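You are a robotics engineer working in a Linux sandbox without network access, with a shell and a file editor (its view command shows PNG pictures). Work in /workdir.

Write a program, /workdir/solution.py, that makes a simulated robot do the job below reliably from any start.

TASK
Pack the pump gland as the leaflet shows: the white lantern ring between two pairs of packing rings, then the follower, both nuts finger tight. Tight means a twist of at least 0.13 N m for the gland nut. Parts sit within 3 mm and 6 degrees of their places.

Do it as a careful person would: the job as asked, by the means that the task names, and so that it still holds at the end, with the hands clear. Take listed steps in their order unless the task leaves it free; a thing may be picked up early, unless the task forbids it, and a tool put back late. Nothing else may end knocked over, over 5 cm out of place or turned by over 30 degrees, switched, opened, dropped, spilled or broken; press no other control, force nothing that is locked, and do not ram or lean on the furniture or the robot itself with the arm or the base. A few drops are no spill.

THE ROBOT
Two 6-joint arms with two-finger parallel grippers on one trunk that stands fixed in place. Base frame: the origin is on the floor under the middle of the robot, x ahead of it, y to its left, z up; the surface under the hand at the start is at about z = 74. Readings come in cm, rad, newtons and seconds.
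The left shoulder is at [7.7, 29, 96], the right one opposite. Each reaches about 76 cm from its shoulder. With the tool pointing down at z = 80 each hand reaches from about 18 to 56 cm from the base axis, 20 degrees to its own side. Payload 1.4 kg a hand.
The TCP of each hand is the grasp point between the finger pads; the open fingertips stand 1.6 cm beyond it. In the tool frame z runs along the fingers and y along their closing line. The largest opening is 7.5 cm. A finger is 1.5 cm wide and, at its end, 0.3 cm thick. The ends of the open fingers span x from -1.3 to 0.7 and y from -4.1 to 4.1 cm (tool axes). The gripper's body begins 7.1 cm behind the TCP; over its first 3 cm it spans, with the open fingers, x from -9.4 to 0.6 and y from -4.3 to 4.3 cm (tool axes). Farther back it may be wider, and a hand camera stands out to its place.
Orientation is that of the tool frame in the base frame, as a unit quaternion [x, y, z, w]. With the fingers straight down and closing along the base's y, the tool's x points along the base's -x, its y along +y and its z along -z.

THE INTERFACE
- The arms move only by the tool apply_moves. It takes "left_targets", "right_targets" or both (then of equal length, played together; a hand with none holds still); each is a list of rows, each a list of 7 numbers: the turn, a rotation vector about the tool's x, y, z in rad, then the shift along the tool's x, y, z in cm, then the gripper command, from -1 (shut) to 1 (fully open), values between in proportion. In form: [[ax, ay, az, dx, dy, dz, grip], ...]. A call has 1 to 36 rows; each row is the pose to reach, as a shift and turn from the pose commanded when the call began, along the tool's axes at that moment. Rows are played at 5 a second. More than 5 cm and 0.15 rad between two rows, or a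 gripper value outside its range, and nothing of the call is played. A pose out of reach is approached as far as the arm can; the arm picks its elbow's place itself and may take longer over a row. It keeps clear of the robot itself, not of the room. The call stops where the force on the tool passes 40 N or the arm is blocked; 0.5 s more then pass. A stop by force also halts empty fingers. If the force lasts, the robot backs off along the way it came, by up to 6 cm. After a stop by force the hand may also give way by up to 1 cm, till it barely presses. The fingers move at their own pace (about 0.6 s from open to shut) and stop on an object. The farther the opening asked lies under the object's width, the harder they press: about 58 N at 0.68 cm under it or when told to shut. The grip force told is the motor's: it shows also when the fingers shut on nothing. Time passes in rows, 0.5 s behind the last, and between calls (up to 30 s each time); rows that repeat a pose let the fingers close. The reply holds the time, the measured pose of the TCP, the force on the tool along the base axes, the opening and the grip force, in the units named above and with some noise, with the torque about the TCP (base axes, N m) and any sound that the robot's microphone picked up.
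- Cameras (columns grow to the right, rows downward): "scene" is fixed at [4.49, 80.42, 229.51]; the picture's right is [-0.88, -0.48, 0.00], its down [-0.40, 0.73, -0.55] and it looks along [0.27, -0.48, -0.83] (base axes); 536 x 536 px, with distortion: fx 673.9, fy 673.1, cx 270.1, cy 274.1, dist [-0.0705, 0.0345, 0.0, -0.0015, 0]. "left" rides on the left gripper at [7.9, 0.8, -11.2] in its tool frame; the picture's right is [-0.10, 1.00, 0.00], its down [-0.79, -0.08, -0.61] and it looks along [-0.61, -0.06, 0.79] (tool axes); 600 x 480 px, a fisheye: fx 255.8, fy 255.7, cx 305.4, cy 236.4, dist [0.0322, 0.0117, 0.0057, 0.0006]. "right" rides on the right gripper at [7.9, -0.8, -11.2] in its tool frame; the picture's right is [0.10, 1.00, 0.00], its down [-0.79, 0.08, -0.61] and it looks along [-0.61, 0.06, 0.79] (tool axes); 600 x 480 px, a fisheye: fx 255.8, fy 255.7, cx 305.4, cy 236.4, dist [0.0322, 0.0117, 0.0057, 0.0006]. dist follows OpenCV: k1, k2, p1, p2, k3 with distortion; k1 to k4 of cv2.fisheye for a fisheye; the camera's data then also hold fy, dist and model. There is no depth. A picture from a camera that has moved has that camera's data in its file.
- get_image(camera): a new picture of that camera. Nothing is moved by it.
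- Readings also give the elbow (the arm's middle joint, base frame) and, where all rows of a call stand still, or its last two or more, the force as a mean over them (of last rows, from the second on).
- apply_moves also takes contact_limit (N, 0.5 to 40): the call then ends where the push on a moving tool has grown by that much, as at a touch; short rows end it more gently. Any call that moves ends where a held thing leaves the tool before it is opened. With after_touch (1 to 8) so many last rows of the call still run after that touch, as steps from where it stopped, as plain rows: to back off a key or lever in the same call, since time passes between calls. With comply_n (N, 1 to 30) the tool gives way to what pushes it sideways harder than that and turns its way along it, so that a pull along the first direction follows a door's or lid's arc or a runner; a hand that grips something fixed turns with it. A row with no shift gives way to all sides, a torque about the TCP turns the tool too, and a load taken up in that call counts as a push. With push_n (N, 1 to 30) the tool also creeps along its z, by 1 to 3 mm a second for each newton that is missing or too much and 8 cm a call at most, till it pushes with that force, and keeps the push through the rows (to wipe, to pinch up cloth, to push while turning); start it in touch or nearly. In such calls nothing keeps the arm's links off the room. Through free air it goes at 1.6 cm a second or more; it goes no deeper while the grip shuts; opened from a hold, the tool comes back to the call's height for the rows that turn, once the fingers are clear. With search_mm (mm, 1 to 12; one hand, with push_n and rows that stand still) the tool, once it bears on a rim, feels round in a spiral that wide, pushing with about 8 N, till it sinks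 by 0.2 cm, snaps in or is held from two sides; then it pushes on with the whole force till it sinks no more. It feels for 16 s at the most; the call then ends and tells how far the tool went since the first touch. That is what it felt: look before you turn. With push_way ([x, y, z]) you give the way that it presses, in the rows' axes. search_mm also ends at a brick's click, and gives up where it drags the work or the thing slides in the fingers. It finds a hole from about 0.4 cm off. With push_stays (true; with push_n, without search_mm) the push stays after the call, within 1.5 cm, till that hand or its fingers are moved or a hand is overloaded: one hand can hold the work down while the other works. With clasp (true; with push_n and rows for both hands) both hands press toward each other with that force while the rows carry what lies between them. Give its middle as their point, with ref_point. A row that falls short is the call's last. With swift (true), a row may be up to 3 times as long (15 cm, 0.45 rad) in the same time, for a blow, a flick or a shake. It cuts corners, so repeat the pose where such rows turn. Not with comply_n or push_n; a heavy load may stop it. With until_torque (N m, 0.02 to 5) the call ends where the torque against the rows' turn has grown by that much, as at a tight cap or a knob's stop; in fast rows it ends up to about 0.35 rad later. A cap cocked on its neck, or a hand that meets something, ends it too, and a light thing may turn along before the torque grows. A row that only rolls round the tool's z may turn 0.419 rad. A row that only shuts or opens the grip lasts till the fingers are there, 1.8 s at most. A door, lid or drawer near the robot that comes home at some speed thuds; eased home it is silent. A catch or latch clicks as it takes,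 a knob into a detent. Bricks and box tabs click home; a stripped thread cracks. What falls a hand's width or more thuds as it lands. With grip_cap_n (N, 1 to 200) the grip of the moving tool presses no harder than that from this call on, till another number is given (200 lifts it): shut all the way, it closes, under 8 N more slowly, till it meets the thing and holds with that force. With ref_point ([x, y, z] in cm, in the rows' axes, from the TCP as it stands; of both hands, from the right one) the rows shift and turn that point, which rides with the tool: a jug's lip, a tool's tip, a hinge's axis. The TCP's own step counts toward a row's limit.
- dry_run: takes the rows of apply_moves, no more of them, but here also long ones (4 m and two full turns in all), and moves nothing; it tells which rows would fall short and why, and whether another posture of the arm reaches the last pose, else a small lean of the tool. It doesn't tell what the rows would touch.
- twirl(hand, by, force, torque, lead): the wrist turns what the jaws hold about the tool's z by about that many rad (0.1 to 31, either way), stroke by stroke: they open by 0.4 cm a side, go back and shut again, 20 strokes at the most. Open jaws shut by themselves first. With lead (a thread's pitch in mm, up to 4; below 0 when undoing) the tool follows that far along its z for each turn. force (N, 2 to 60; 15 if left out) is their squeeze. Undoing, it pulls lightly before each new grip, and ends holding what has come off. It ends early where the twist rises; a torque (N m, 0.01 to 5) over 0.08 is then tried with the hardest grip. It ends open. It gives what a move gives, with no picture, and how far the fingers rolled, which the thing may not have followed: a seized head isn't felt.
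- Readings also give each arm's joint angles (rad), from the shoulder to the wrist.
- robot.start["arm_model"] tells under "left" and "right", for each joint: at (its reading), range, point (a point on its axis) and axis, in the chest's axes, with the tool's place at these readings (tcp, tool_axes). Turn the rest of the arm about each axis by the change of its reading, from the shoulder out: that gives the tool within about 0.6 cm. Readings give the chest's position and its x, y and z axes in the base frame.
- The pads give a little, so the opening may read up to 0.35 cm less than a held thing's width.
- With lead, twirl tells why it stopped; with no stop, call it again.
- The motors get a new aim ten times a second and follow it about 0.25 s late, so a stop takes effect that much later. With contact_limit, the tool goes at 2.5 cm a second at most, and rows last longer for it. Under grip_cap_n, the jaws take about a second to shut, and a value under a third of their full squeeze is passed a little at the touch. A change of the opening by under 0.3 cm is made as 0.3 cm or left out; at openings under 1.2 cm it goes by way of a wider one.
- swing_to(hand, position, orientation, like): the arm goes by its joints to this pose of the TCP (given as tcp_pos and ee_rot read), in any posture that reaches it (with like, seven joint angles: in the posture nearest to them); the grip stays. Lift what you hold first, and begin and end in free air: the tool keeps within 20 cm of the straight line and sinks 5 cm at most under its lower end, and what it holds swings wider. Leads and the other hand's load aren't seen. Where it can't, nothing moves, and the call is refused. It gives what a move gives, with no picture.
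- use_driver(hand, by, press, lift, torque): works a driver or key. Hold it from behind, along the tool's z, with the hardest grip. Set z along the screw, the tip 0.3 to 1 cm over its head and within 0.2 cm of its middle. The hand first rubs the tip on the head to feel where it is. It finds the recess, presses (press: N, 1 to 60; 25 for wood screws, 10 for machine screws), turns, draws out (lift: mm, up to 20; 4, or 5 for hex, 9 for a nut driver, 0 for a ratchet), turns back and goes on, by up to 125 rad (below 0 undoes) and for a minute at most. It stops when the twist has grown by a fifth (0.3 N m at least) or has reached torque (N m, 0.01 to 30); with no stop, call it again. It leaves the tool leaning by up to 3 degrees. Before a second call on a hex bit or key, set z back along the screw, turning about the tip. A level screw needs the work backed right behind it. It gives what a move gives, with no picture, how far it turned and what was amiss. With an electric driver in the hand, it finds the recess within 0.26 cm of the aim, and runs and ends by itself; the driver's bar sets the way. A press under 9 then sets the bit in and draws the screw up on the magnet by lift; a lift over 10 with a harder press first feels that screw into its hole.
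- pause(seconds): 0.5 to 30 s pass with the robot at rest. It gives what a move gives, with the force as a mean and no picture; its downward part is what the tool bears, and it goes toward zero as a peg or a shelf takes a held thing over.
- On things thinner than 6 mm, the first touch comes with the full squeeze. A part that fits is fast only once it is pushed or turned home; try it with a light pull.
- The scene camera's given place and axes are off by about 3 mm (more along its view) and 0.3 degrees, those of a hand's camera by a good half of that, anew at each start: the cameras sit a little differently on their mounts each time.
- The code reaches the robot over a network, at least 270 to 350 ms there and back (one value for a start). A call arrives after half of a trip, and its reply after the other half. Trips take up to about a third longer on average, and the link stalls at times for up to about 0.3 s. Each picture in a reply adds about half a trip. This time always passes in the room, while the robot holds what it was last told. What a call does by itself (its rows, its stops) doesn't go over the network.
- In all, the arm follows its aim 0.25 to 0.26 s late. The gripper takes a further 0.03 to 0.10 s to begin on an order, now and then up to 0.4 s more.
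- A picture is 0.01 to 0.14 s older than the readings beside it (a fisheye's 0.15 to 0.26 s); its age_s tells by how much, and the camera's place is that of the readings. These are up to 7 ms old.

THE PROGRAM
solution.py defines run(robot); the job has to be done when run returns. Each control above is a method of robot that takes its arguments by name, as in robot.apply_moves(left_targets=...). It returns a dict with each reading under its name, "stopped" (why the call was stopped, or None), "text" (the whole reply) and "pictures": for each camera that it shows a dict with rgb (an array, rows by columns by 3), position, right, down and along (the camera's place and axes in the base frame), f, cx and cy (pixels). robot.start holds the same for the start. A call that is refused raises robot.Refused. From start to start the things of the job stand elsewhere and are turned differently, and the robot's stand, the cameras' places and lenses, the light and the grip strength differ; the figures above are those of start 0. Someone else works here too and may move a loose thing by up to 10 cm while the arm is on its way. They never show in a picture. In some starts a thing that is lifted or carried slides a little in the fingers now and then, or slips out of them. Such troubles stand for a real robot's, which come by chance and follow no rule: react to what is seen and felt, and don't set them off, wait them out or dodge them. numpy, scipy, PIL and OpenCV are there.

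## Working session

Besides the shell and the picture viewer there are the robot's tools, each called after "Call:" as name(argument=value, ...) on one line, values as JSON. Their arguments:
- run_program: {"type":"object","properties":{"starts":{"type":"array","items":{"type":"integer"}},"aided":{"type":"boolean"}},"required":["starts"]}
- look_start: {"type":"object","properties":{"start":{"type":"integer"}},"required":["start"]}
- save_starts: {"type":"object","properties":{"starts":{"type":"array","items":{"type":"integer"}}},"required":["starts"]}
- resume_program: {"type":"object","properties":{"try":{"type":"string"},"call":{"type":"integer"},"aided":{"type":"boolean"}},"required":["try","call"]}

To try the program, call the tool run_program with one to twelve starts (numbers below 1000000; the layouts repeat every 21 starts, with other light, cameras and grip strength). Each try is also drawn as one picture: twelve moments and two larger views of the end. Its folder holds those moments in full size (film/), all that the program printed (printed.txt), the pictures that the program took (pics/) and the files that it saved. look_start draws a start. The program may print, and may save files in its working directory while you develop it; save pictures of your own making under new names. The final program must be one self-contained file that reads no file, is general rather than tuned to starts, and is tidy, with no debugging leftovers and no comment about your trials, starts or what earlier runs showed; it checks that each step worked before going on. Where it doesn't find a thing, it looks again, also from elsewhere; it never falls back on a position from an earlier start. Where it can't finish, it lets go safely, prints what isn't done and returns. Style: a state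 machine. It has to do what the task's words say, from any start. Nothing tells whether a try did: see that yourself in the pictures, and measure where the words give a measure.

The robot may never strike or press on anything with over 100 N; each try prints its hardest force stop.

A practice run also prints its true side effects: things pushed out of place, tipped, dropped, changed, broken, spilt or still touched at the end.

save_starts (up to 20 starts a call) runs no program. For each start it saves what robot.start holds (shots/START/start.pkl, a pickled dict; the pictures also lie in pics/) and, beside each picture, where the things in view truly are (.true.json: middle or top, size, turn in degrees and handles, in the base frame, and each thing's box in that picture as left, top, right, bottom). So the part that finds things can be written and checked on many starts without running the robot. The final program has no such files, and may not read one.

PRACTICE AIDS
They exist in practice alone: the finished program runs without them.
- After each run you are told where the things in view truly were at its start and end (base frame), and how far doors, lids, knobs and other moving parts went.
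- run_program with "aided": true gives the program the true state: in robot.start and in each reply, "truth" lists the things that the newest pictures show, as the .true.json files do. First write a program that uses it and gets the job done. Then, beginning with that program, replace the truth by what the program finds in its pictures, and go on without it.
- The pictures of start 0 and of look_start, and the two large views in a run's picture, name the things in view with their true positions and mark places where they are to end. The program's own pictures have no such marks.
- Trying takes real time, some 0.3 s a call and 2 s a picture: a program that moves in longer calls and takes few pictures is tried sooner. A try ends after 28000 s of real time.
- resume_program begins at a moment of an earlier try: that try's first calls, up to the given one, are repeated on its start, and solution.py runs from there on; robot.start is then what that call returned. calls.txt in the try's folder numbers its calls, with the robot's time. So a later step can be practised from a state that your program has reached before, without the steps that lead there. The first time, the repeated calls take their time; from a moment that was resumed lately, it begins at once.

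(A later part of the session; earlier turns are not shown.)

Call:
run_program(starts=[0,1,2,3,5,7,9,11,13,15,16,19], aided=true)

```text
start 0: the program ran to its end; ended at 18 s after 9 calls; force stops 0; side effects: none; picture: runs/010_start0/film.png
truly, at the start (base frame, cm): packing ring middle [53.3, 3.2, 74.5], turned -96.0 degrees; packing ring middle [38.3, 6.1, 74.5], turned -100.0 degrees; lantern ring middle [53.1, 12.6, 74.7], turned -92.0 degrees; packing ring middle [64.9, 2.1, 74.5], turned -87.0 degrees; packing ring middle [46.3, 27.6, 74.5], turned -90.0 degrees; gland follower middle [57.9, -23.3, 75.3], turned -81.0 degrees; gland nut middle [56.0, -34.6, 74.5], turned -100.0 degrees; gland nut middle [60.6, -41.4, 74.5], turned -109.0 degrees
truly, at the end (base frame, cm): packing ring middle [53.3, 3.2, 74.5], turned -96.0 degrees; packing ring middle [38.3, 6.1, 74.5], turned -100.0 degrees; lantern ring middle [53.1, 12.6, 74.7], turned -92.0 degrees; packing ring middle [64.9, 2.1, 74.5], turned -87.0 degrees; packing ring middle [46.3, 27.6, 74.5], turned -90.0 degrees; gland follower middle [57.9, -23.3, 75.3], turned -81.0 degrees; gland nut middle [56.0, -34.6, 74.5], turned -100.0 degrees; gland nut middle [60.6, -41.4, 74.5], turned -109.0 degrees; leaflet middle [81.4, -0.5, 87.3], turned -97.0 degrees

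start 1: the program ran to its end; ended at 17 s after 9 calls; force stops 0; side effects: none; picture: runs/010_start1/film.png
truly, at the start (base frame, cm): packing ring middle [46.4, 2.6, 74.5], turned -64.0 degrees; packing ring middle [43.0, 10.2, 74.5], turned -92.0 degrees; lantern ring middle [57.3, 14.7, 74.7], turned -71.0 degrees; packing ring middle [64.5, 12.5, 74.5], turned -74.0 degrees; packing ring middle [49.1, 21.6, 74.5], turned -57.0 degrees; gland follower middle [58.0, -32.4, 75.3], turned -116.0 degrees; gland nut middle [45.9, -23.5, 74.5], turned -65.0 degrees; gland nut middle [40.0, -39.8, 74.5], turned -52.0 degrees
truly, at the end (base frame, cm): packing ring middle [46.4, 2.6, 74.5], turned -64.0 degrees; packing ring middle [43.0, 10.2, 74.5], turned -92.0 degrees; lantern ring middle [57.3, 14.7, 74.7], turned -71.0 degrees; packing ring middle [64.5, 12.5, 74.5], turned -74.0 degrees; packing ring middle [49.1, 21.6, 74.5], turned -57.0 degrees; gland follower middle [58.0, -32.4, 75.3], turned -116.0 degrees; gland nut middle [45.9, -23.5, 74.5], turned -65.0 degrees; gland nut middle [40.0, -39.8, 74.5], turned -52.0 degrees

start 2: the program ran to its end; ended at 16 s after 9 calls; force stops 0; side effects: none; picture: runs/010_start2/film.png
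truly, at the start (base frame, cm): packing ring middle [39.6, -3.4, 74.5], turned -97.0 degrees; packing ring middle [46.0, 18.5, 74.5], turned -60.0 degrees; lantern ring middle [55.7, 16.6, 74.7], turned -104.0 degrees; packing ring middle [62.3, 4.6, 74.5], turned -69.0 degrees; packing ring middle [53.4, 27.2, 74.5], turned -68.0 degrees; gland follower middle [60.2, -34.1, 75.3], turned -41.0 degrees; gland nut middle [38.3, -18.5, 74.5], turned -127.0 degrees; gland nut middle [45.2, -36.1, 74.5], turned -105.0 degrees
truly, at the end (base frame, cm): packing ring middle [39.6, -3.4, 74.5], turned -97.0 degrees; packing ring middle [46.0, 18.5, 74.5], turned -60.0 degrees; lantern ring middle [55.7, 16.6, 74.7], turned -104.0 degrees; packing ring middle [62.3, 4.6, 74.5], turned -69.0 degrees; packing ring middle [53.4, 27.2, 74.5], turned -68.0 degrees; gland follower middle [60.2, -34.1, 75.3], turned -41.0 degrees; gland nut middle [38.3, -18.5, 74.5], turned -127.0 degrees; gland nut middle [45.2, -36.1, 74.5], turned -105.0 degrees

start 3: the program ran to its end; ended at 17 s after 9 calls; force stops 0; side effects: none; picture: runs/010_start3/film.png
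truly, at the start (base frame, cm): packing ring middle [46.0, 3.8, 74.5], turned -67.0 degrees; packing ring middle [43.2, 19.6, 74.5], turned -119.0 degrees; lantern ring middle [56.3, 10.5, 74.7], turned -79.0 degrees; packing ring middle [63.5, 1.7, 74.5], turned -88.0 degrees; packing ring middle [55.8, 20.0, 74.5], turned -61.0 degrees; gland follower middle [64.2, -34.6, 75.3], turned -83.0 degrees; gland nut middle [48.5, -20.6, 74.5], turned -125.0 degrees; gland nut middle [41.2, -35.9, 74.5], turned -62.0 degrees
truly, at the end (base frame, cm): packing ring middle [46.0, 3.8, 74.5], turned -67.0 degrees; packing ring middle [43.2, 19.6, 74.5], turned -119.0 degrees; lantern ring middle [56.3, 10.5, 74.7], turned -79.0 degrees; packing ring middle [63.5, 1.7, 74.5], turned -88.0 degrees; packing ring middle [55.8, 20.0, 74.5], turned -61.0 degrees; gland follower middle [64.2, -34.6, 75.3], turned -83.0 degrees; gland nut middle [48.5, -20.6, 74.5], turned -125.0 degrees; gland nut middle [41.2, -35.9, 74.5], turned -62.0 degrees

start 5: the program ran to its end; ended at 17 s after 9 calls; force stops 0; side effects: none; picture: runs/010_start5/film.png
truly, at the start (base frame, cm): packing ring middle [43.3, 7.0, 74.5], turned -100.0 degrees; packing ring middle [35.6, 14.0, 74.5], turned -89.0 degrees; lantern ring middle [54.1, 4.3, 74.7], turned -99.0 degrees; packing ring middle [51.6, 14.5, 74.5], turned -54.0 degrees; packing ring middle [45.8, 23.0, 74.5], turned -98.0 degrees; gland follower middle [56.7, -26.0, 75.3], turned -42.0 degrees; gland nut middle [46.8, -24.4, 74.5], turned -52.0 degrees; gland nut middle [42.5, -34.7, 74.5], turned -59.0 degrees
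truly, at the end (base frame, cm): packing ring middle [43.3, 7.0, 74.5], turned -100.0 degrees; packing ring middle [35.6, 14.0, 74.5], turned -89.0 degrees; lantern ring middle [54.1, 4.3, 74.7], turned -99.0 degrees; packing ring middle [51.6, 14.5, 74.5], turned -54.0 degrees; packing ring middle [45.8, 23.0, 74.5], turned -98.0 degrees; gland follower middle [56.7, -26.0, 75.3], turned -42.0 degrees; gland nut middle [46.8, -24.4, 74.5], turned -52.0 degrees; gland nut middle [42.5, -34.7, 74.5], turned -59.0 degrees; leaflet middle [82.0, 0.0, 87.3], turned -84.0 degrees

start 7: the program ran to its end; ended at 17 s after 9 calls; force stops 0; side effects: none; picture: runs/010_start7/film.png
truly, at the start (base frame, cm): packing ring middle [41.9, 3.4, 74.5], turned -54.0 degrees; packing ring middle [44.7, 20.3, 74.5], turned -107.0 degrees; lantern ring middle [52.1, 2.0, 74.7], turned -76.0 degrees; packing ring middle [59.7, 11.2, 74.5], turned -111.0 degrees; packing ring middle [59.7, 27.6, 74.5], turned -115.0 degrees; gland follower middle [55.7, -33.2, 75.3], turned -103.0 degrees; gland nut middle [41.6, -31.0, 74.5], turned -95.0 degrees; gland nut middle [34.8, -34.7, 74.5], turned -95.0 degrees
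truly, at the end (base frame, cm): packing ring middle [41.9, 3.4, 74.5], turned -54.0 degrees; packing ring middle [44.7, 20.3, 74.5], turned -107.0 degrees; lantern ring middle [52.1, 2.0, 74.7], turned -76.0 degrees; packing ring middle [59.7, 11.2, 74.5], turned -111.0 degrees; packing ring middle [59.7, 27.6, 74.5], turned -115.0 degrees; gland follower middle [55.7, -33.2, 75.3], turned -103.0 degrees; gland nut middle [41.6, -31.0, 74.5], turned -95.0 degrees; gland nut middle [34.8, -34.7, 74.5], turned -95.0 degrees; leaflet middle [79.2, 1.3, 87.3], turned -88.0 degrees

start 9: the program ran to its end; ended at 16 s after 9 calls; force stops 0; side effects: none; picture: runs/010_start9/film.png
truly, at the start (base frame, cm): packing ring middle [45.9, 11.8, 74.5], turned -99.0 degrees; packing ring middle [46.0, 21.5, 74.5], turned -75.0 degrees; lantern ring middle [48.6, 3.1, 74.7], turned -71.0 degrees; packing ring middle [68.4, 10.6, 74.5], turned -106.0 degrees; packing ring middle [59.9, 13.8, 74.5], turned -66.0 degrees; gland follower middle [55.8, -21.9, 75.3], turned -108.0 degrees; gland nut middle [43.1, -19.4, 74.5], turned -96.0 degrees; gland nut middle [54.8, -32.7, 74.5], turned -78.0 degrees
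truly, at the end (base frame, cm): packing ring middle [45.9, 11.8, 74.5], turned -99.0 degrees; packing ring middle [46.0, 21.5, 74.5], turned -75.0 degrees; lantern ring middle [48.6, 3.1, 74.7], turned -71.0 degrees; packing ring middle [68.4, 10.6, 74.5], turned -106.0 degrees; packing ring middle [59.9, 13.8, 74.5], turned -66.0 degrees; gland follower middle [55.8, -21.9, 75.3], turned -108.0 degrees; gland nut middle [43.1, -19.4, 74.5], turned -96.0 degrees; gland nut middle [54.8, -32.7, 74.5], turned -78.0 degrees

start 11: the program ran to its end; ended at 18 s after 9 calls; force stops 0; side effects: none; picture: runs/010_start11/film.png
truly, at the start (base frame, cm): packing ring middle [37.2, -2.7, 74.5], turned -109.0 degrees; packing ring middle [34.9, 9.2, 74.5], turned -64.0 degrees; lantern ring middle [56.2, 15.5, 74.7], turned -79.0 degrees; packing ring middle [63.2, 0.5, 74.5], turned -117.0 degrees; packing ring middle [46.1, 14.4, 74.5], turned -103.0 degrees; gland follower middle [58.7, -26.2, 75.3], turned -103.0 degrees; gland nut middle [43.3, -27.4, 74.5], turned -124.0 degrees; gland nut middle [44.0, -34.0, 74.5], turned -66.0 degrees
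truly, at the end (base frame, cm): packing ring middle [37.2, -2.7, 74.5], turned -109.0 degrees; packing ring middle [34.9, 9.2, 74.5], turned -64.0 degrees; lantern ring middle [56.2, 15.5, 74.7], turned -79.0 degrees; packing ring middle [63.2, 0.5, 74.5], turned -117.0 degrees; packing ring middle [46.1, 14.4, 74.5], turned -103.0 degrees; gland follower middle [58.7, -26.2, 75.3], turned -103.0 degrees; gland nut middle [43.3, -27.4, 74.5], turned -124.0 degrees; gland nut middle [44.0, -34.0, 74.5], turned -66.0 degrees

start 13: the program ran to its end; ended at 17 s after 9 calls; force stops 0; side effects: none; picture: runs/010_start13/film.png
truly, at the start (base frame, cm): packing ring middle [34.8, 5.4, 74.5], turned -96.0 degrees; packing ring middle [40.1, 20.3, 74.5], turned -90.0 degrees; lantern ring middle [54.8, 9.9, 74.7], turned -108.0 degrees; packing ring middle [65.6, -3.7, 74.5], turned -68.0 degrees; packing ring middle [56.2, 26.2, 74.5], turned -117.0 degrees; gland follower middle [59.7, -36.3, 75.3], turned -47.0 degrees; gland nut middle [48.1, -22.8, 74.5], turned -108.0 degrees; gland nut middle [43.9, -38.5, 74.5], turned -75.0 degrees
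truly, at the end (base frame, cm): packing ring middle [34.8, 5.4, 74.5], turned -96.0 degrees; packing ring middle [40.1, 20.3, 74.5], turned -90.0 degrees; lantern ring middle [54.8, 9.9, 74.7], turned -108.0 degrees; packing ring middle [65.6, -3.7, 74.5], turned -68.0 degrees; packing ring middle [56.2, 26.2, 74.5], turned -117.0 degrees; gland follower middle [59.7, -36.3, 75.3], turned -47.0 degrees; gland nut middle [48.1, -22.8, 74.5], turned -108.0 degrees; gland nut middle [43.9, -38.5, 74.5], turned -75.0 degrees

start 15: the program ran to its end; ended at 18 s after 9 calls; force stops 0; side effects: none; picture: runs/010_start15/film.png
truly, at the start (base frame, cm): packing ring middle [48.1, 4.4, 74.5], turned -90.0 degrees; packing ring middle [41.6, 9.6, 74.5], turned -72.0 degrees; lantern ring middle [55.4, 11.1, 74.7], turned -98.0 degrees; packing ring middle [68.5, 4.2, 74.5], turned -78.0 degrees; packing ring middle [55.8, 18.9, 74.5], turned -104.0 degrees; gland follower middle [63.3, -23.0, 75.3], turned -81.0 degrees; gland nut middle [42.1, -25.1, 74.5], turned -87.0 degrees; gland nut middle [55.9, -32.9, 74.5], turned -97.0 degrees
truly, at the end (base frame, cm): packing ring middle [48.1, 4.4, 74.5], turned -90.0 degrees; packing ring middle [41.6, 9.6, 74.5], turned -72.0 degrees; lantern ring middle [55.4, 11.1, 74.7], turned -98.0 degrees; packing ring middle [68.5, 4.2, 74.5], turned -78.0 degrees; packing ring middle [55.8, 18.9, 74.5], turned -104.0 degrees; gland follower middle [63.3, -23.0, 75.3], turned -81.0 degrees; gland nut middle [42.1, -25.1, 74.5], turned -87.0 degrees; gland nut middle [55.9, -32.9, 74.5], turned -97.0 degrees

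start 16: the program ran to its end; ended at 17 s after 9 calls; force stops 0; side effects: none; picture: runs/010_start16/film.png
truly, at the start (base frame, cm): packing ring middle [33.8, 3.6, 74.5], turned -107.0 degrees; packing ring middle [42.9, 22.6, 74.5], turned -81.0 degrees; lantern ring middle [49.9, 3.3, 74.7], turned -71.0 degrees; packing ring middle [53.0, 12.6, 74.5], turned -85.0 degrees; packing ring middle [63.6, 12.9, 74.5], turned -106.0 degrees; gland follower middle [61.6, -36.8, 75.3], turned -43.0 degrees; gland nut middle [39.9, -18.3, 74.5], turned -123.0 degrees; gland nut middle [55.2, -26.8, 74.5], turned -94.0 degrees
truly, at the end (base frame, cm): packing ring middle [33.8, 3.6, 74.5], turned -107.0 degrees; packing ring middle [42.9, 22.6, 74.5], turned -81.0 degrees; lantern ring middle [49.9, 3.3, 74.7], turned -71.0 degrees; packing ring middle [53.0, 12.6, 74.5], turned -85.0 degrees; packing ring middle [63.6, 12.9, 74.5], turned -106.0 degrees; gland follower middle [61.6, -36.8, 75.3], turned -43.0 degrees; gland nut middle [39.9, -18.3, 74.5], turned -123.0 degrees; gland nut middle [55.2, -26.8, 74.5], turned -94.0 degrees

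start 19: the program ran to its end; ended at 18 s after 9 calls; force stops 0; side effects: none; picture: runs/010_start19/film.png
truly, at the start (base frame, cm): packing ring middle [51.1, -0.7, 74.5], turned -86.0 degrees; packing ring middle [39.2, 0.9, 74.5], turned -124.0 degrees; lantern ring middle [45.6, -7.5, 74.7], turned -103.0 degrees; packing ring middle [62.6, 1.3, 74.5], turned -102.0 degrees; packing ring middle [44.4, 9.9, 74.5], turned -113.0 degrees; gland follower middle [58.9, -41.3, 75.3], turned -81.0 degrees; gland nut middle [55.9, -30.5, 74.5], turned -117.0 degrees; gland nut middle [41.6, -37.2, 74.5], turned -86.0 degrees
truly, at the end (base frame, cm): packing ring middle [51.1, -0.7, 74.5], turned -86.0 degrees; packing ring middle [39.2, 0.9, 74.5], turned -124.0 degrees; lantern ring middle [45.6, -7.5, 74.7], turned -103.0 degrees; packing ring middle [62.6, 1.3, 74.5], turned -102.0 degrees; packing ring middle [44.4, 9.9, 74.5], turned -113.0 degrees; gland follower middle [58.9, -41.3, 75.3], turned -81.0 degrees; gland nut middle [55.9, -30.5, 74.5], turned -117.0 degrees; gland nut middle [41.6, -37.2, 74.5], turned -86.0 degrees
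```

```bash
cd /workdir; ls -l --time-style=full-iso runs/*/survey.pkl | awk '{print $7,$9}'
```

```text
09:27:00.323885574 runs/010_start0/survey.pkl
09:26:59.648343934 runs/010_start1/survey.pkl
09:26:21.913516833 runs/010_start11/survey.pkl
09:27:37.409479029 runs/010_start13/survey.pkl
09:27:37.851896817 runs/010_start15/survey.pkl
09:26:56.746345967 runs/010_start16/survey.pkl
09:27:34.680374656 runs/010_start19/survey.pkl
09:27:36.541478997 runs/010_start2/survey.pkl
09:26:21.749476263 runs/010_start3/survey.pkl
09:26:21.729476262 runs/010_start5/survey.pkl
09:26:21.109476240 runs/010_start7/survey.pkl
09:26:57.258926517 runs/010_start9/survey.pkl
```

```bash
cd /workdir; ls; ls src dev runs; wc -l src/* dev/*.py; cat src/a_geom.py src/b_fit.py
```

```text
dev
pics
runs
shots
solution.py
src
start0
tmp
tools_mont.py
dev:
base0.py
bundle.py
geo.py
harness.py
lib.py
mont.py
refine.py
x1.py
x2.py
x3.py
x4.py
xb.py
zoom.py

runs:
002_start1
003_start6
004_start6
005_start6
006_start6
007_start6
008_start6
009_start6
010_start0
010_start1
010_start11
010_start13
010_start15
010_start16
010_start19
010_start2
010_start3
010_start5
010_start7
010_start9

src:
a_geom.py
b_fit.py
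b_models.py
c_kin.py
d_hand.py
   92 src/a_geom.py
  215 src/b_fit.py
   56 src/b_models.py
   49 src/c_kin.py
  160 src/d_hand.py
   27 dev/base0.py
   74 dev/bundle.py
   62 dev/geo.py
   78 dev/harness.py
   29 dev/lib.py
   12 dev/mont.py
   29 dev/refine.py
   75 dev/x1.py
   61 dev/x2.py
   20 dev/x3.py
   12 dev/x4.py
   28 dev/xb.py
   19 dev/zoom.py
 1098 total
import cv2
import numpy as np
from scipy.spatial.transform import Rotation

# ------------------------------------------------------------------ geometry

UP = np.array([0.0, 0.0, 1.0])


def frame(shift=(0, 0, 0), turn=(0, 0, 0)):
    """A pose from a shift and a rotation vector."""
    pose = np.eye(4)
    pose[:3, :3] = Rotation.from_rotvec(np.array(turn, float)).as_matrix()
    pose[:3, 3] = shift
    return pose


def inverse(pose):
    return np.linalg.inv(pose)


def carry(pose, points):
    return np.asarray(points, float) @ pose[:3, :3].T + pose[:3, 3]


def turn_of(pose):
    return Rotation.from_matrix(pose[:3, :3]).as_rotvec()


def yaw_of(pose):
    return np.arctan2(pose[1, 0], pose[0, 0])


def wrap(angle, period=2 * np.pi):
    return (angle + period / 2) % period - period / 2


def unit(vectors):
    return vectors / (np.linalg.norm(vectors, axis=-1, keepdims=True) + 1e-12)


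def shifted(pose, by):
    return frame(by) @ pose


def turned(pose, point, turn):
    return frame(point, turn) @ frame(-np.asarray(point)) @ pose


class View:
    """One picture with its lens and the camera's pose as the robot reads it."""

    def __init__(self, picture):
        self.rgb = np.asarray(picture["rgb"], np.float32)
        axes = np.array([picture["right"], picture["down"], picture["along"]], float).T
        self.pose = frame(picture["position"], Rotation.from_matrix(axes).as_rotvec())
        self.focal = np.array([picture["f"], picture.get("fy", picture["f"])])
        self.centre = np.array([picture["cx"], picture["cy"]])
        self.dist = np.asarray(picture.get("dist", np.zeros(5)), float)
        self.fisheye = picture.get("model") == "fisheye"
        self.blocked = np.zeros(self.rgb.shape[:2], np.uint8)
        if self.fisheye:
            unlit = (cv2.blur(self.rgb.max(2), (5, 5)) < 8).astype(np.uint8)
            rows, columns = np.indices(unlit.shape)
            unlit[np.hypot(columns - self.centre[0], rows - self.centre[1]) < 1.1 * self.focal[0]] = 0
            self.blocked = cv2.dilate(unlit, np.ones((13, 13), np.uint8))

    def project(self, points):
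        """Pixels of points given in the camera's frame."""
        k, xy, z = self.dist, points[..., :2], points[..., 2:]
        if self.fisheye:
            r = np.linalg.norm(xy, axis=-1, keepdims=True) + 1e-9
            angle = np.minimum(np.arctan2(r, z), 1.6)
            a2 = angle ** 2
            flat = xy / r * angle * (1 + a2 * (k[0] + a2 * (k[1] + a2 * (k[2] + a2 * k[3]))))
        else:
            xy = np.clip(xy / np.maximum(z, 1e-3), -2, 2)
            r2 = (xy ** 2).sum(-1, keepdims=True)
            skew = k[[3, 2]]
            flat = xy * (1 + r2 * (k[0] + r2 * (k[1] + r2 * k[4])) + 2 * (xy @ skew)[..., None]) + r2 * skew
        return flat * self.focal + self.centre

    def sees(self, pixels):
        height, width = self.blocked.shape
        x, y = np.rint(pixels[..., 0]).astype(int), np.rint(pixels[..., 1]).astype(int)
        inside = (x > 2) & (y > 2) & (x < width - 3) & (y < height - 3)
        return inside & (self.blocked[y.clip(0, height - 1), x.clip(0, width - 1)] == 0)

    def sample(self, pixels):
        pixels = pixels.astype(np.float32)
        return cv2.remap(self.rgb, pixels[..., 0], pixels[..., 1], cv2.INTER_CUBIC,
                         borderMode=cv2.BORDER_REPLICATE)


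# ------------------------------------------------- shapes and outline fitting

# Colour mixes that are higher inside an outline than outside it.
BLUE = (-0.5, -0.5, 1.0)
NOT_GREEN = (0.8, -1.0, 0.2)
WARM = (1.0, -0.5, -0.5)
DARK = (-0.2, -0.2, -0.2)
LIGHT = (0.2, 0.2, 0.2)
ANY = (0.0, 0.0, 0.0)


class Prism:
    """The hull of some discs (x, y, radius) between two heights, with rounded rims.

    outline, crease and hole are the colour mixes of its silhouette, of its near upper rim and
    of its holes; None leaves that edge out of the fit.
    """

    def __init__(self, discs, bottom, top, outline=None, crease=None, holes=(), hole=None,
                 rounding=0.0, foot=True, step=0.3):
        self.discs = np.array(discs, float)
        self.bottom, self.top, self.rounding, self.foot = bottom, top, rounding, foot
        self.outline, self.crease, self.holes, self.hole = outline, crease, holes, hole
        self.step = step
        angles = np.linspace(0, 2 * np.pi, 721) + 1e-4
        self.directions = np.c_[np.cos(angles), np.sin(angles)]
        self.support = self.farthest(self.directions)
        self.rim, self.normals = self.spread(self.support)
        self.walls = self.directions[:-1:20]
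        self.offsets = (self.support[:-1:20] * self.walls).sum(1) - 0.3 * rounding

    def farthest(self, directions):
        best = self.discs[np.argmax(directions @ self.discs[:, :2].T + self.discs[:, 2], 1)]
        return best[:, :2] + best[:, 2:] * directions

    def spread(self, loop):
        """Evenly spaced points of a closed loop, with their outward normals."""
        along = np.r_[0, np.cumsum(np.linalg.norm(np.diff(loop, axis=0), axis=1))]
        count = max(12, int(along[-1] / self.step))
        marks = (np.arange(count) + 0.5) * along[-1] / count
        points = np.c_[np.interp(marks, along, loop[:, 0]), np.interp(marks, along, loop[:, 1])]
        piece = np.searchsorted(along, marks)
        way = unit(loop[piece] - loop[piece - 1])
        return points, np.c_[way[:, 1], -way[:, 0]]

    def grazing(self, rim, normals, eye):
        """Where sight lines graze the wall, and whether the wall faces the eye there."""
        facing = ((eye[:2] - rim) * normals).sum(1)
        front = facing > 0
        height = np.where(front, self.bottom + self.rounding, self.top - self.rounding)
        out = unit(np.c_[normals * np.maximum(eye[2] - height, 0.1)[:, None], -facing])
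        return np.c_[rim - self.rounding * normals, height] + self.rounding * out, out, front

    def edges(self, eye):
        """(points, tangents, outward directions, colour mix) of each edge seen from the eye."""
        def level(points, normals, out, keep, mix):
            tangents = np.c_[-normals[:, 1], normals[:, 0], np.zeros(len(normals))]
            return points[keep], tangents[keep], out[keep], mix

        def near_rim(rim, normals, front, mix):
            points = np.c_[rim - 0.3 * self.rounding * normals, np.full(len(rim), self.top - 0.3 * self.rounding)]
            return level(points, normals, np.c_[normals, -np.ones(len(rim))], front, mix)

        found = []
        points, out, front = self.grazing(self.rim, self.normals, eye)
        if self.outline:
            found.append(level(points, self.normals, out, ~front | self.foot, self.outline))
            heights = np.arange(self.bottom + self.rounding + 0.1, self.top - self.rounding, self.step)
            facing = ((eye[:2] - self.support) * self.directions).sum(1) > 0
            for i in np.flatnonzero(facing[1:] != facing[:-1]):
                ones = np.ones((len(heights), 1))
                found.append((np.c_[ones * self.support[i], heights], ones * UP,
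                              ones * np.r_[self.directions[i], 0], self.outline))
        if self.crease:
            found.append(near_rim(self.rim, self.normals, front, self.crease))
        for x, y, radius in self.holes if self.hole else ():
            rim, normals = self.spread((x, y) + radius * self.directions)
            points, out, front = self.grazing(rim, -normals, eye)
            if self.crease:
                found.append(near_rim(rim, -normals, front, self.hole))
                found.append(level(points, -normals, out, ~front, self.hole))
                continue
            for height, keep in ((self.top - 0.5 * self.rounding, front), (self.bottom + 0.5 * self.rounding, ~front)):
                share = (height - points[:, 2:]) / (eye[2] - points[:, 2:])
                mouth = points[:, :2] + share * (eye[:2] - points[:, :2])
                keep = keep & (np.linalg.norm(mouth - (x, y), axis=1) < radius)
                found.append(level(points, -normals, out, keep, self.hole))
        return found

    def hides(self, points, eye, margin):
        """Whether the sight lines from the points to the eye pass through the prism."""
        planes = np.r_[np.c_[self.walls, np.zeros(len(self.walls))], [UP, -UP]]
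        room = np.r_[self.offsets, self.top, -self.bottom] + margin - points @ planes.T
        rate = (eye - points) @ planes.T
        share = room / np.where(np.abs(rate) < 1e-9, 1e-9, rate)
        enter = np.where(rate < 0, share, 0).max(1)
        leave = np.where(rate >= 0, share, 1).min(1)
        return np.maximum(enter, 0.02) < leave


def visible_edges(view, shape, pose, screens=()):
    """The edge points of a shape at a pose (camera frame) that nothing hides."""
    eye = inverse(pose)[:3, 3]
    parts = [(p, t, o, np.tile(mix, (len(p), 1)), np.full(len(p), i))
             for i, prism in enumerate(shape) for p, t, o, mix in prism.edges(eye)]
    points, tangents, outs, mixes, owner = (np.concatenate(column) for column in zip(*parts))
    pixels = view.project(carry(pose, points))
    keep = view.sees(pixels)
    for i, prism in enumerate(shape):
        keep &= (owner == i) | ~prism.hides(points, eye, 0.03)
    for other, other_pose in screens:
        relative = inverse(other_pose) @ pose
        for prism in other:
            keep &= ~prism.hides(carry(relative, points), carry(relative, eye), 0.15)
    along = unit(view.project(carry(pose, points + 0.02 * tangents)) - pixels)
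    across = np.c_[along[:, 1], -along[:, 0]]
    outward = view.project(carry(pose, points + 0.02 * outs)) - pixels
    across *= np.sign((across * outward).sum(1))[:, None]
    return points[keep], pixels[keep], across[keep], mixes[keep]


def edge_strength(view, pixels, across, mixes, reach):
    """How strongly the picture steps at each half pixel across the edge points."""
    offsets = np.arange(-reach - 1, reach + 1.1, 0.5)
    line = pixels[:, None] + offsets[:, None] * across[:, None]
    aside = 0.8 * across[:, None, ::-1] * (1, -1)
    colours = (view.sample(line - aside) + view.sample(line) + view.sample(line + aside)) / 3
    steps = colours[:, :-4] - colours[:, 4:]
    strength = np.where(mixes.any(1)[:, None], (steps * mixes[:, None]).sum(2), 0.3 * np.linalg.norm(steps, axis=2))
    return offsets[2:-2], np.maximum(strength, 0) * view.sees(line[:, 2:-2])


def match_edges(view, pixels, across, mixes, reach):
    """The picture's edge near each point: its offset in pixels and a weight."""
    offsets, strength = edge_strength(view, pixels, across, mixes, reach)
    middle = strength[:, 1:-1]
    peaks = (middle >= strength[:, :-2]) & (middle > strength[:, 2:])
    merit = peaks * np.sqrt(middle) * np.exp(-0.5 * (offsets[1:-1] / (0.8 * reach)) ** 2)
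    rows, best = np.arange(len(pixels)), merit.argmax(1) + 1
    before, at, after = (strength[rows, best + i] for i in (-1, 0, 1))
    fine = np.clip(0.5 * (before - after) / np.minimum(before - 2 * at + after, -1e-6), -1, 1)
    return offsets[best] + 0.5 * fine, (merit.max(1) > 0) * np.clip((at - 2.5) / 8, 0, 1)


def edge_slopes(view, pose, points, across):
    """Pixels across each edge for a small shift and turn of the shape in its own frame."""
    base = view.project(carry(pose, points))
    slope = np.stack([((view.project(carry(pose, points + 1e-3 * axis)) - base) * across).sum(1)
                      for axis in np.eye(3)], 1) / 1e-3
    return np.c_[slope, np.cross(points, slope)]


def fit_shape(view, shape, guess, doubt, reaches=(6, 4, 3, 2, 2), screens=(), start=None):
    """Fits a shape's edges to the picture; poses are in the camera's frame.

    doubt holds the guess's standard errors (shifts in cm, then turns in rad, in the shape's
    frame), or their covariance.
    Gives the pose and the share of the visible edge points that the picture bears out.
    """
    pose = guess if start is None else start
    prior = np.linalg.inv(doubt if np.ndim(doubt) == 2 else np.diag(np.square(doubt)))
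    for reach in reaches:
        points, pixels, across, mixes = visible_edges(view, shape, pose, screens)
        if len(points) < 8:
            return guess, 0.0
        offsets, weights = match_edges(view, pixels, across, mixes, reach)
        slopes = edge_slopes(view, pose, points, across)
        drift = inverse(guess) @ pose
        drift = np.r_[drift[:3, 3], turn_of(drift)]
        step = np.zeros(6)
        for scale in (0.6 * reach, 0.4 * reach, 0.25 * reach, 0.2 * reach):
            trust = weights / (1 + ((offsets - slopes @ step) / scale) ** 2) / max(1.0, 0.4 * reach) ** 2
            step = np.linalg.solve(slopes.T @ (trust[:, None] * slopes) + prior,
                                   slopes.T @ (trust * offsets) - prior @ drift)
        pose = pose @ frame(step[:3], step[3:])
    return pose, float(np.mean((weights > 0.2) & (np.abs(offsets - slopes @ step) < 0.9)))


def search_shape(view, shape, guess, span, screens=()):
    """The guess, moved across the picture by up to span pixels to where the edges fit best."""
    _, pixels, across, mixes = visible_edges(view, shape, guess, screens)
    if len(pixels) < 8:
        return guess
    offsets, strength = edge_strength(view, pixels, across, mixes, int(1.5 * span) + 1)
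    strength = cv2.blur(np.sqrt(np.minimum(strength, 30)), (5, 1))
    moves = np.mgrid[-span:span + 1, -span:span + 1].reshape(2, -1).T
    moves = moves[np.linalg.norm(moves, axis=1) <= span]
    columns = np.rint(2 * (moves @ across.T - offsets[0])).astype(int)
    move = moves[strength[np.arange(len(pixels)), columns].mean(1).argmax()]
    middle = guess[:3, 3]
    slopes = (view.project(middle + 1e-3 * np.eye(3)) - view.project(middle)).T / 1e-3
    shift = np.linalg.pinv(slopes) @ move
    return frame(turn=np.cross(middle, shift) / (middle @ middle)) @ guess


class Wire:
    """Fixed edges, each a polyline with the direction that points out of the body."""

    def __init__(self, lines, mix, step):
        self.found = []
        for corners, out in lines:
            corners = np.array(corners, float)
            for a, b in zip(corners, corners[1:]):
                count = max(2, int(np.linalg.norm(b - a) / step))
                share = (np.arange(count)[:, None] + 0.5) / count
                self.found.append((a + share * (b - a), np.tile(unit(b - a), (count, 1)),
                                   np.tile(out, (count, 1)), mix))

    def edges(self, eye):
        return self.found

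    def hides(self, points, eye, margin):
        return np.zeros(len(points), bool)
```

```bash
cd /workdir; cat src/b_models.py src/c_kin.py src/d_hand.py
```

```text
# ------------------------------------------------------- the things of the job
# Each shape has its origin in the middle of its foot; lengths are in cm.

STUD_Y, STUD_TOP, SHAFT_TOP, FLANGE_TOP = 4.8, 11.24, 11.71, 8.31

PUMP = [
    Prism([(x, y, 0) for x in (-6.9, 6.9) for y in (-8.43, 8.43)], 0, 0.95, NOT_GREEN, foot=False, step=0.8),
    Prism([(0, 0, 5.78)], 0.95, 2.31, BLUE, rounding=0.1, step=0.5),
    Prism([(0, 0, 3.2)], 2.31, 7.2),
    Prism([(-5, 0, 0.8), (-3, 0, 0.8)], 2.31, 5.8),
    Prism([(0, 0, 3.51), (0, 4.77, 1.33), (0, -4.77, 1.33)], 7.2, FLANGE_TOP, BLUE, BLUE,
          [(0, 0, 2.27)], BLUE, rounding=0.08, foot=False),
    Prism([(0, 0, 1.255)], 6.3, SHAFT_TOP, ANY, rounding=0.2, foot=False, step=0.2),
    Prism([(0, STUD_Y, 0.48)], FLANGE_TOP, STUD_TOP, ANY, rounding=0.12, step=0.2),
    Prism([(0, -STUD_Y, 0.48)], FLANGE_TOP, STUD_TOP, ANY, rounding=0.12, step=0.2),
]
PACKING = [Prism([(0, 0, 2.2)], 0.03, 0.97, DARK, None, [(0, 0, 1.27)], DARK, rounding=0.23, step=0.2)]
LANTERN = [
    Prism([(0, 0, 2.23)], 0.12, 1.32, LIGHT, rounding=0.1, step=0.2),
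    Prism([(0, 0, 2.24)], 1.15, 1.32, None, LIGHT, [(0, 0, 1.25)], LIGHT, rounding=0.05, step=0.2),
]
FOLLOWER = [
    Prism([(0, 0, 2.15)], 0, 1.62, WARM, rounding=0.1, step=0.25),
    Prism([(0, 0, 2.64), (0, 4.7, 1.27), (0, -4.7, 1.27)], 1.62, 2.47, WARM, WARM,
          [(0, 0, 1.24), (0, STUD_Y, 0.48), (0, -STUD_Y, 0.48)], WARM, rounding=0.08, step=0.25),
]
NUT = [Prism([(0.908 * np.cos(a), 0.908 * np.sin(a), 0.05) for a in np.arange(6) * np.pi / 3], 0.06, 0.94,
             WARM, ANY, [(0, 0, 0.44)], WARM, step=0.1)]

# A finger's cross-sections: z, least x, thickness. Its edge toward the camera is straight.
FINGER_X = 0.75
FINGER = [(1.6, -0.4, 0.15), (-1.0, -2.85, 0.6), (-3.4, -5.85, 1.7), (-4.6, -9.4, 2.0), (-6.5, -9.4, 2.4)]


def fingertips(opening):
    """The fingertips' outline as the hand's own camera sees it, in the tool's frame."""
    lines = []
    for side in (-1, 1):
        inner = side * opening / 2
        tip, end = (FINGER_X, inner, 1.6), (FINGER_X, inner + side * 0.15, 1.6)
        lines += [([end, (FINGER_X, inner + side * 0.45, 0.0)], (0, side, 0)),
                  ([tip, end], (0, 0, 1)),
                  ([tip, (-0.4, inner, 1.6), (-1.35, inner, 0.6)], (0, -side, 0))]
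    return [Wire(lines, DARK, 0.06)]


def hand_blocks(opening):
    """The corners of convex blocks that make up the fingers and the gripper's body."""
    blocks = [[(x, y, z) for x in (FINGER_X, -9.4) for y in (-4.6, 0, 4.6) for z in (-6.3, -10)]]
    for side in (-1, 1):
        for pair in zip(FINGER, FINGER[1:]):
            blocks.append([(x, side * (opening / 2 + y), z) for z, back, thick in pair
                           for x in (FINGER_X, back) for y in (0, thick)])
    return [np.array(block) for block in blocks]


# ---------------------------------------------------------------- kinematics

JOINTS = [0, 1, 3, 4, 5, 6]


def hand_pose(point, heading, lean):
    """The tool with its fingers down and leaning toward the heading, closing level across it."""
    return frame(point, heading * UP) @ frame(turn=(0, np.pi - lean, 0))


class Chain:
    """Forward and inverse kinematics of one arm."""

    def __init__(self, model, chest):
        self.home = np.array(model["at"])[JOINTS]
        self.low, self.high = np.array(model["range"])[JOINTS].T
        self.points = carry(chest, model["point"])[JOINTS]
        self.axes = unit(np.array(model["axis"])[JOINTS] @ chest[:3, :3].T)
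        self.cross = [np.cross(np.eye(3), axis) for axis in self.axes]
        self.tool = chest @ frame(model["tcp"], Rotation.from_matrix(np.array(model["tool_axes"]).T).as_rotvec())

    def forward(self, angles):
        """The tool's pose and its Jacobian."""
        turn, shift, axes, points = np.eye(3), np.zeros(3), [], []
        for angle, axis, point, cross in zip(angles - self.home, self.axes, self.points, self.cross):
            axes.append(turn @ axis)
            points.append(turn @ point + shift)
            turn = turn @ (np.eye(3) + np.sin(angle) * cross + (1 - np.cos(angle)) * cross @ cross)
            shift = points[-1] - turn @ point
        pose = np.eye(4)
        pose[:3, :3], pose[:3, 3] = turn, shift
        pose = pose @ self.tool
        return pose, np.c_[np.cross(axes, pose[:3, 3] - np.array(points)), axes].T

    def solve(self, target, seed=None):
        """Joint angles for a pose, and how far (about cm) they miss it."""
        angles = np.array(self.home if seed is None else seed)
        weights = np.array([1, 1, 1, 20, 20, 20])
        for _ in range(40):
            pose, jacobian = self.forward(angles)
            error = weights * np.r_[target[:3, 3] - pose[:3, 3], turn_of(target @ inverse(pose))]
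            if np.linalg.norm(error) < 1e-3:
                break
            jacobian = jacobian * weights[:, None]
            step = jacobian.T @ np.linalg.solve(jacobian @ jacobian.T + 0.3 * np.eye(6), error)
            angles = np.clip(angles + step / max(1, np.abs(step).max() / 0.4), self.low, self.high)
        return angles, np.linalg.norm(error)


# -------------------------------------------------------------------- a hand

FULL_OPENING = 7.5
FRICTION = np.array([9, 27, 20, 17, 17, 15]) * 1e-3     # how far each joint trails its command
BACKLASH = np.array([4, 0, 0, 0, 2.5, 2.5]) * 1e-3      # play between motor and link, either way
DEAD_BAND = np.array([0.5, 2, 3, 1, 1, 2]) * 1e-3       # steps too small to try


class Trouble(Exception):
    """A step that went wrong."""


def read_pose(reply, name):
    return frame(reply[name + "_tcp_pos"], Rotation.from_quat(reply[name + "_ee_rot"]).as_rotvec())


class Hand:
    """One arm: its readings, its command, and how the true arm differs from both."""

    def __init__(self, robot, name):
        self.robot, self.name = robot, name
        start = robot.start
        chest = frame(start["chest position"], Rotation.from_matrix(np.array(start["chest axes"]).T).as_rotvec())
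        self.chain = Chain(start["arm_model"][name], chest)
        self.shoulder = self.chain.points[0]
        self.given_mount = inverse(read_pose(start, name)) @ View(start["pictures"][name]).pose
        self.mount = self.given_mount
        self.offset, self.slack = np.zeros(6), np.zeros(6)
        self.lag = np.array([-FRICTION, FRICTION])
        self.motors = self.chain.home
        self.note(start)
        self.aim, self.command, self.grip = read_pose(start, name), self.motors, 1.0

    @property
    def angles(self):
        return self.motors + self.offset + self.slack

    @property
    def pose(self):
        return self.chain.forward(self.angles)[0]

    def locate(self, pose, seed):
        motors = self.chain.solve(pose, seed)[0]
        self.slack = np.clip(self.slack - (motors - self.motors), -BACKLASH, BACKLASH)
        self.motors = motors

    def note(self, reply):
        self.reply = reply
        self.opening = reply[self.name + "_gripper_width"]
        self.locate(read_pose(reply, self.name), np.array(reply[self.name + "_joint angles"])[JOINTS])

    def solve(self, pose, seed=None):
        angles, miss = self.chain.solve(pose, self.angles if seed is None else seed)
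        if miss > 0.3:
            raise Trouble(f"the {self.name} hand can't reach {np.round(pose[:3, 3])}")
        return angles

    def commands(self, path):
        """Joint commands that lead along a path in spite of friction and backlash."""
        at, command, way, rows = self.angles, self.motors, np.zeros(6), []
        for goal in path:
            moving = np.abs(goal - at) > DEAD_BAND
            way = np.where(moving, np.sign(goal - at), way)
            ahead = goal - self.offset + way * BACKLASH + np.where(way > 0, self.lag[1], self.lag[0])
            at, command = np.where(moving, goal, at), np.where(moving, ahead, command)
            rows.append(np.clip(command, self.chain.low, self.chain.high))
        return rows, way

    def play(self, commands, **options):
        """Sends joint commands as rows of tool poses; gives the reason of a stop, if any."""
        poses, last = [], self.command
        for command in commands:
            step = inverse(self.chain.forward(last)[0]) @ self.chain.forward(command)[0]
            count = int(max(np.linalg.norm(step[:3, 3]) / 4.5, np.linalg.norm(turn_of(step)) / 0.135)) + 1
            poses += [self.chain.forward(last + (command - last) * (i + 1) / count)[0] for i in range(count)]
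            last = command
        for first in range(0, len(poses), 36):
            chunk = poses[first:first + 36]
            steps = [inverse(self.aim) @ pose for pose in chunk]
            rows = [[*map(float, turn_of(step)), *map(float, step[:3, 3]), self.grip] for step in steps]
            reply = self.robot.apply_moves(**{self.name + "_targets": rows}, **options)
            self.note(reply)
            self.aim, self.command = chunk[-1], last
            if reply["stopped"]:
                self.aim, self.command = read_pose(reply, self.name), self.motors
                return reply["stopped"]
        return None

    def follow(self, waypoints, pace=1.0, free=True, **options):
        """Goes through joint waypoints; in free air it also learns how far the joints trail."""
        path, last = [], self.angles
        for goal in waypoints:
            step = inverse(self.chain.forward(last)[0]) @ self.chain.forward(goal)[0]
            count = int(max(np.linalg.norm(step[:3, 3]) / 4, np.linalg.norm(turn_of(step)) / 0.12) / pace) + 1
            path += [last + (goal - last) * (i + 1) / count for i in range(count)]
            before, last = path[-2] if len(path) > 1 else last, goal
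        path[-1:] = [before + (last - before) * share for share in (0.6, 0.9, 1.0, 1.0)]
        commands, way = self.commands(path)
        began = self.motors
        stopped = self.play(commands, **options)
        if stopped:
            raise Trouble(f"the {self.name} arm was stopped: {stopped}")
        if free:
            for joint in np.flatnonzero(way * (self.motors - began) > 0.006):
                side, trail = int(way[joint] > 0), (self.command - self.motors)[joint]
                self.lag[side, joint] += 0.4 * np.clip(trail - self.lag[side, joint], -0.015, 0.015)

    def move(self, *poses, **options):
        waypoints = []
        for pose in poses:
            waypoints.append(self.solve(pose, waypoints[-1] if waypoints else None))
        self.follow(waypoints, **options)

    def nudge(self, point, shift, turn=(0, 0, 0), **options):
        """A small shift of a point that rides with the tool. The elbow, which sticks, is left out."""
        pose, jacobian = self.chain.forward(self.angles)
        jacobian[:3] += np.cross(jacobian[3:].T, point - pose[:3, 3]).T
        weights = np.array([30, 30, 10, 15, 15, 60])
        effort = np.diag([30, 15, 1e5, 5, 5, 5])
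        step = np.linalg.lstsq(np.r_[jacobian * weights[:, None], effort],
                               np.r_[weights * np.r_[shift, turn], np.zeros(6)], rcond=None)[0]
        self.follow([self.angles + step], **options)

    def open_to(self, opening, **options):
        self.grip = float(np.clip(2 * opening / FULL_OPENING - 1, -1, 1))
        self.play([self.command] * 2, **options)

    def picture(self):
        """A new picture from this hand, with the fingers blocked out."""
        view = View(self.robot.get_image(camera=self.name)["pictures"][self.name])
        self.locate(view.pose @ inverse(self.given_mount), self.motors)
        return view

    def block_fingers(self, view):
        for block in hand_blocks(self.opening):
            edges = (block[:, None, None] + np.linspace(0, 1, 5)[:, None] * (block[None, :, None] - block[:, None, None]))
            pixels = view.project(carry(inverse(self.mount), edges.reshape(-1, 3)))
            outline = cv2.convexHull(np.rint(pixels).astype(np.int32))
            cv2.fillConvexPoly(view.blocked, outline, 1)
            cv2.polylines(view.blocked, [outline], True, 1, 3)

    def calibrate(self, view):
        """Finds how the camera sits on the hand from the fingertips in its picture."""
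        tips, guess = fingertips(self.opening), inverse(self.given_mount)
        tool, share = fit_shape(view, tips, guess, [0.2, 0.2, 0.2, 0.003, 0.003, 0.003],
                                start=search_shape(view, tips, guess, 8))
        return inverse(tool), share

    def doubt_about(self, pose, joint_doubt):
        """The covariance, in its own frame, of a fixed thing's pose as this hand knows it."""
        tool, jacobian = self.chain.forward(self.angles)
        jacobian[:3] += np.cross(jacobian[3:].T, pose[:3, 3] - tool[:3, 3]).T
        spread = np.r_[pose[:3, :3].T @ jacobian[:3], pose[:3, :3].T @ jacobian[3:]] * joint_doubt
        return spread @ spread.T + np.diag(np.square([0.03] * 3 + [0.001] * 3))

    def believe(self, pose):
        """Takes the pose as the tool's true one."""
        self.offset = self.offset + self.chain.solve(pose, self.angles)[0] - self.angles
```

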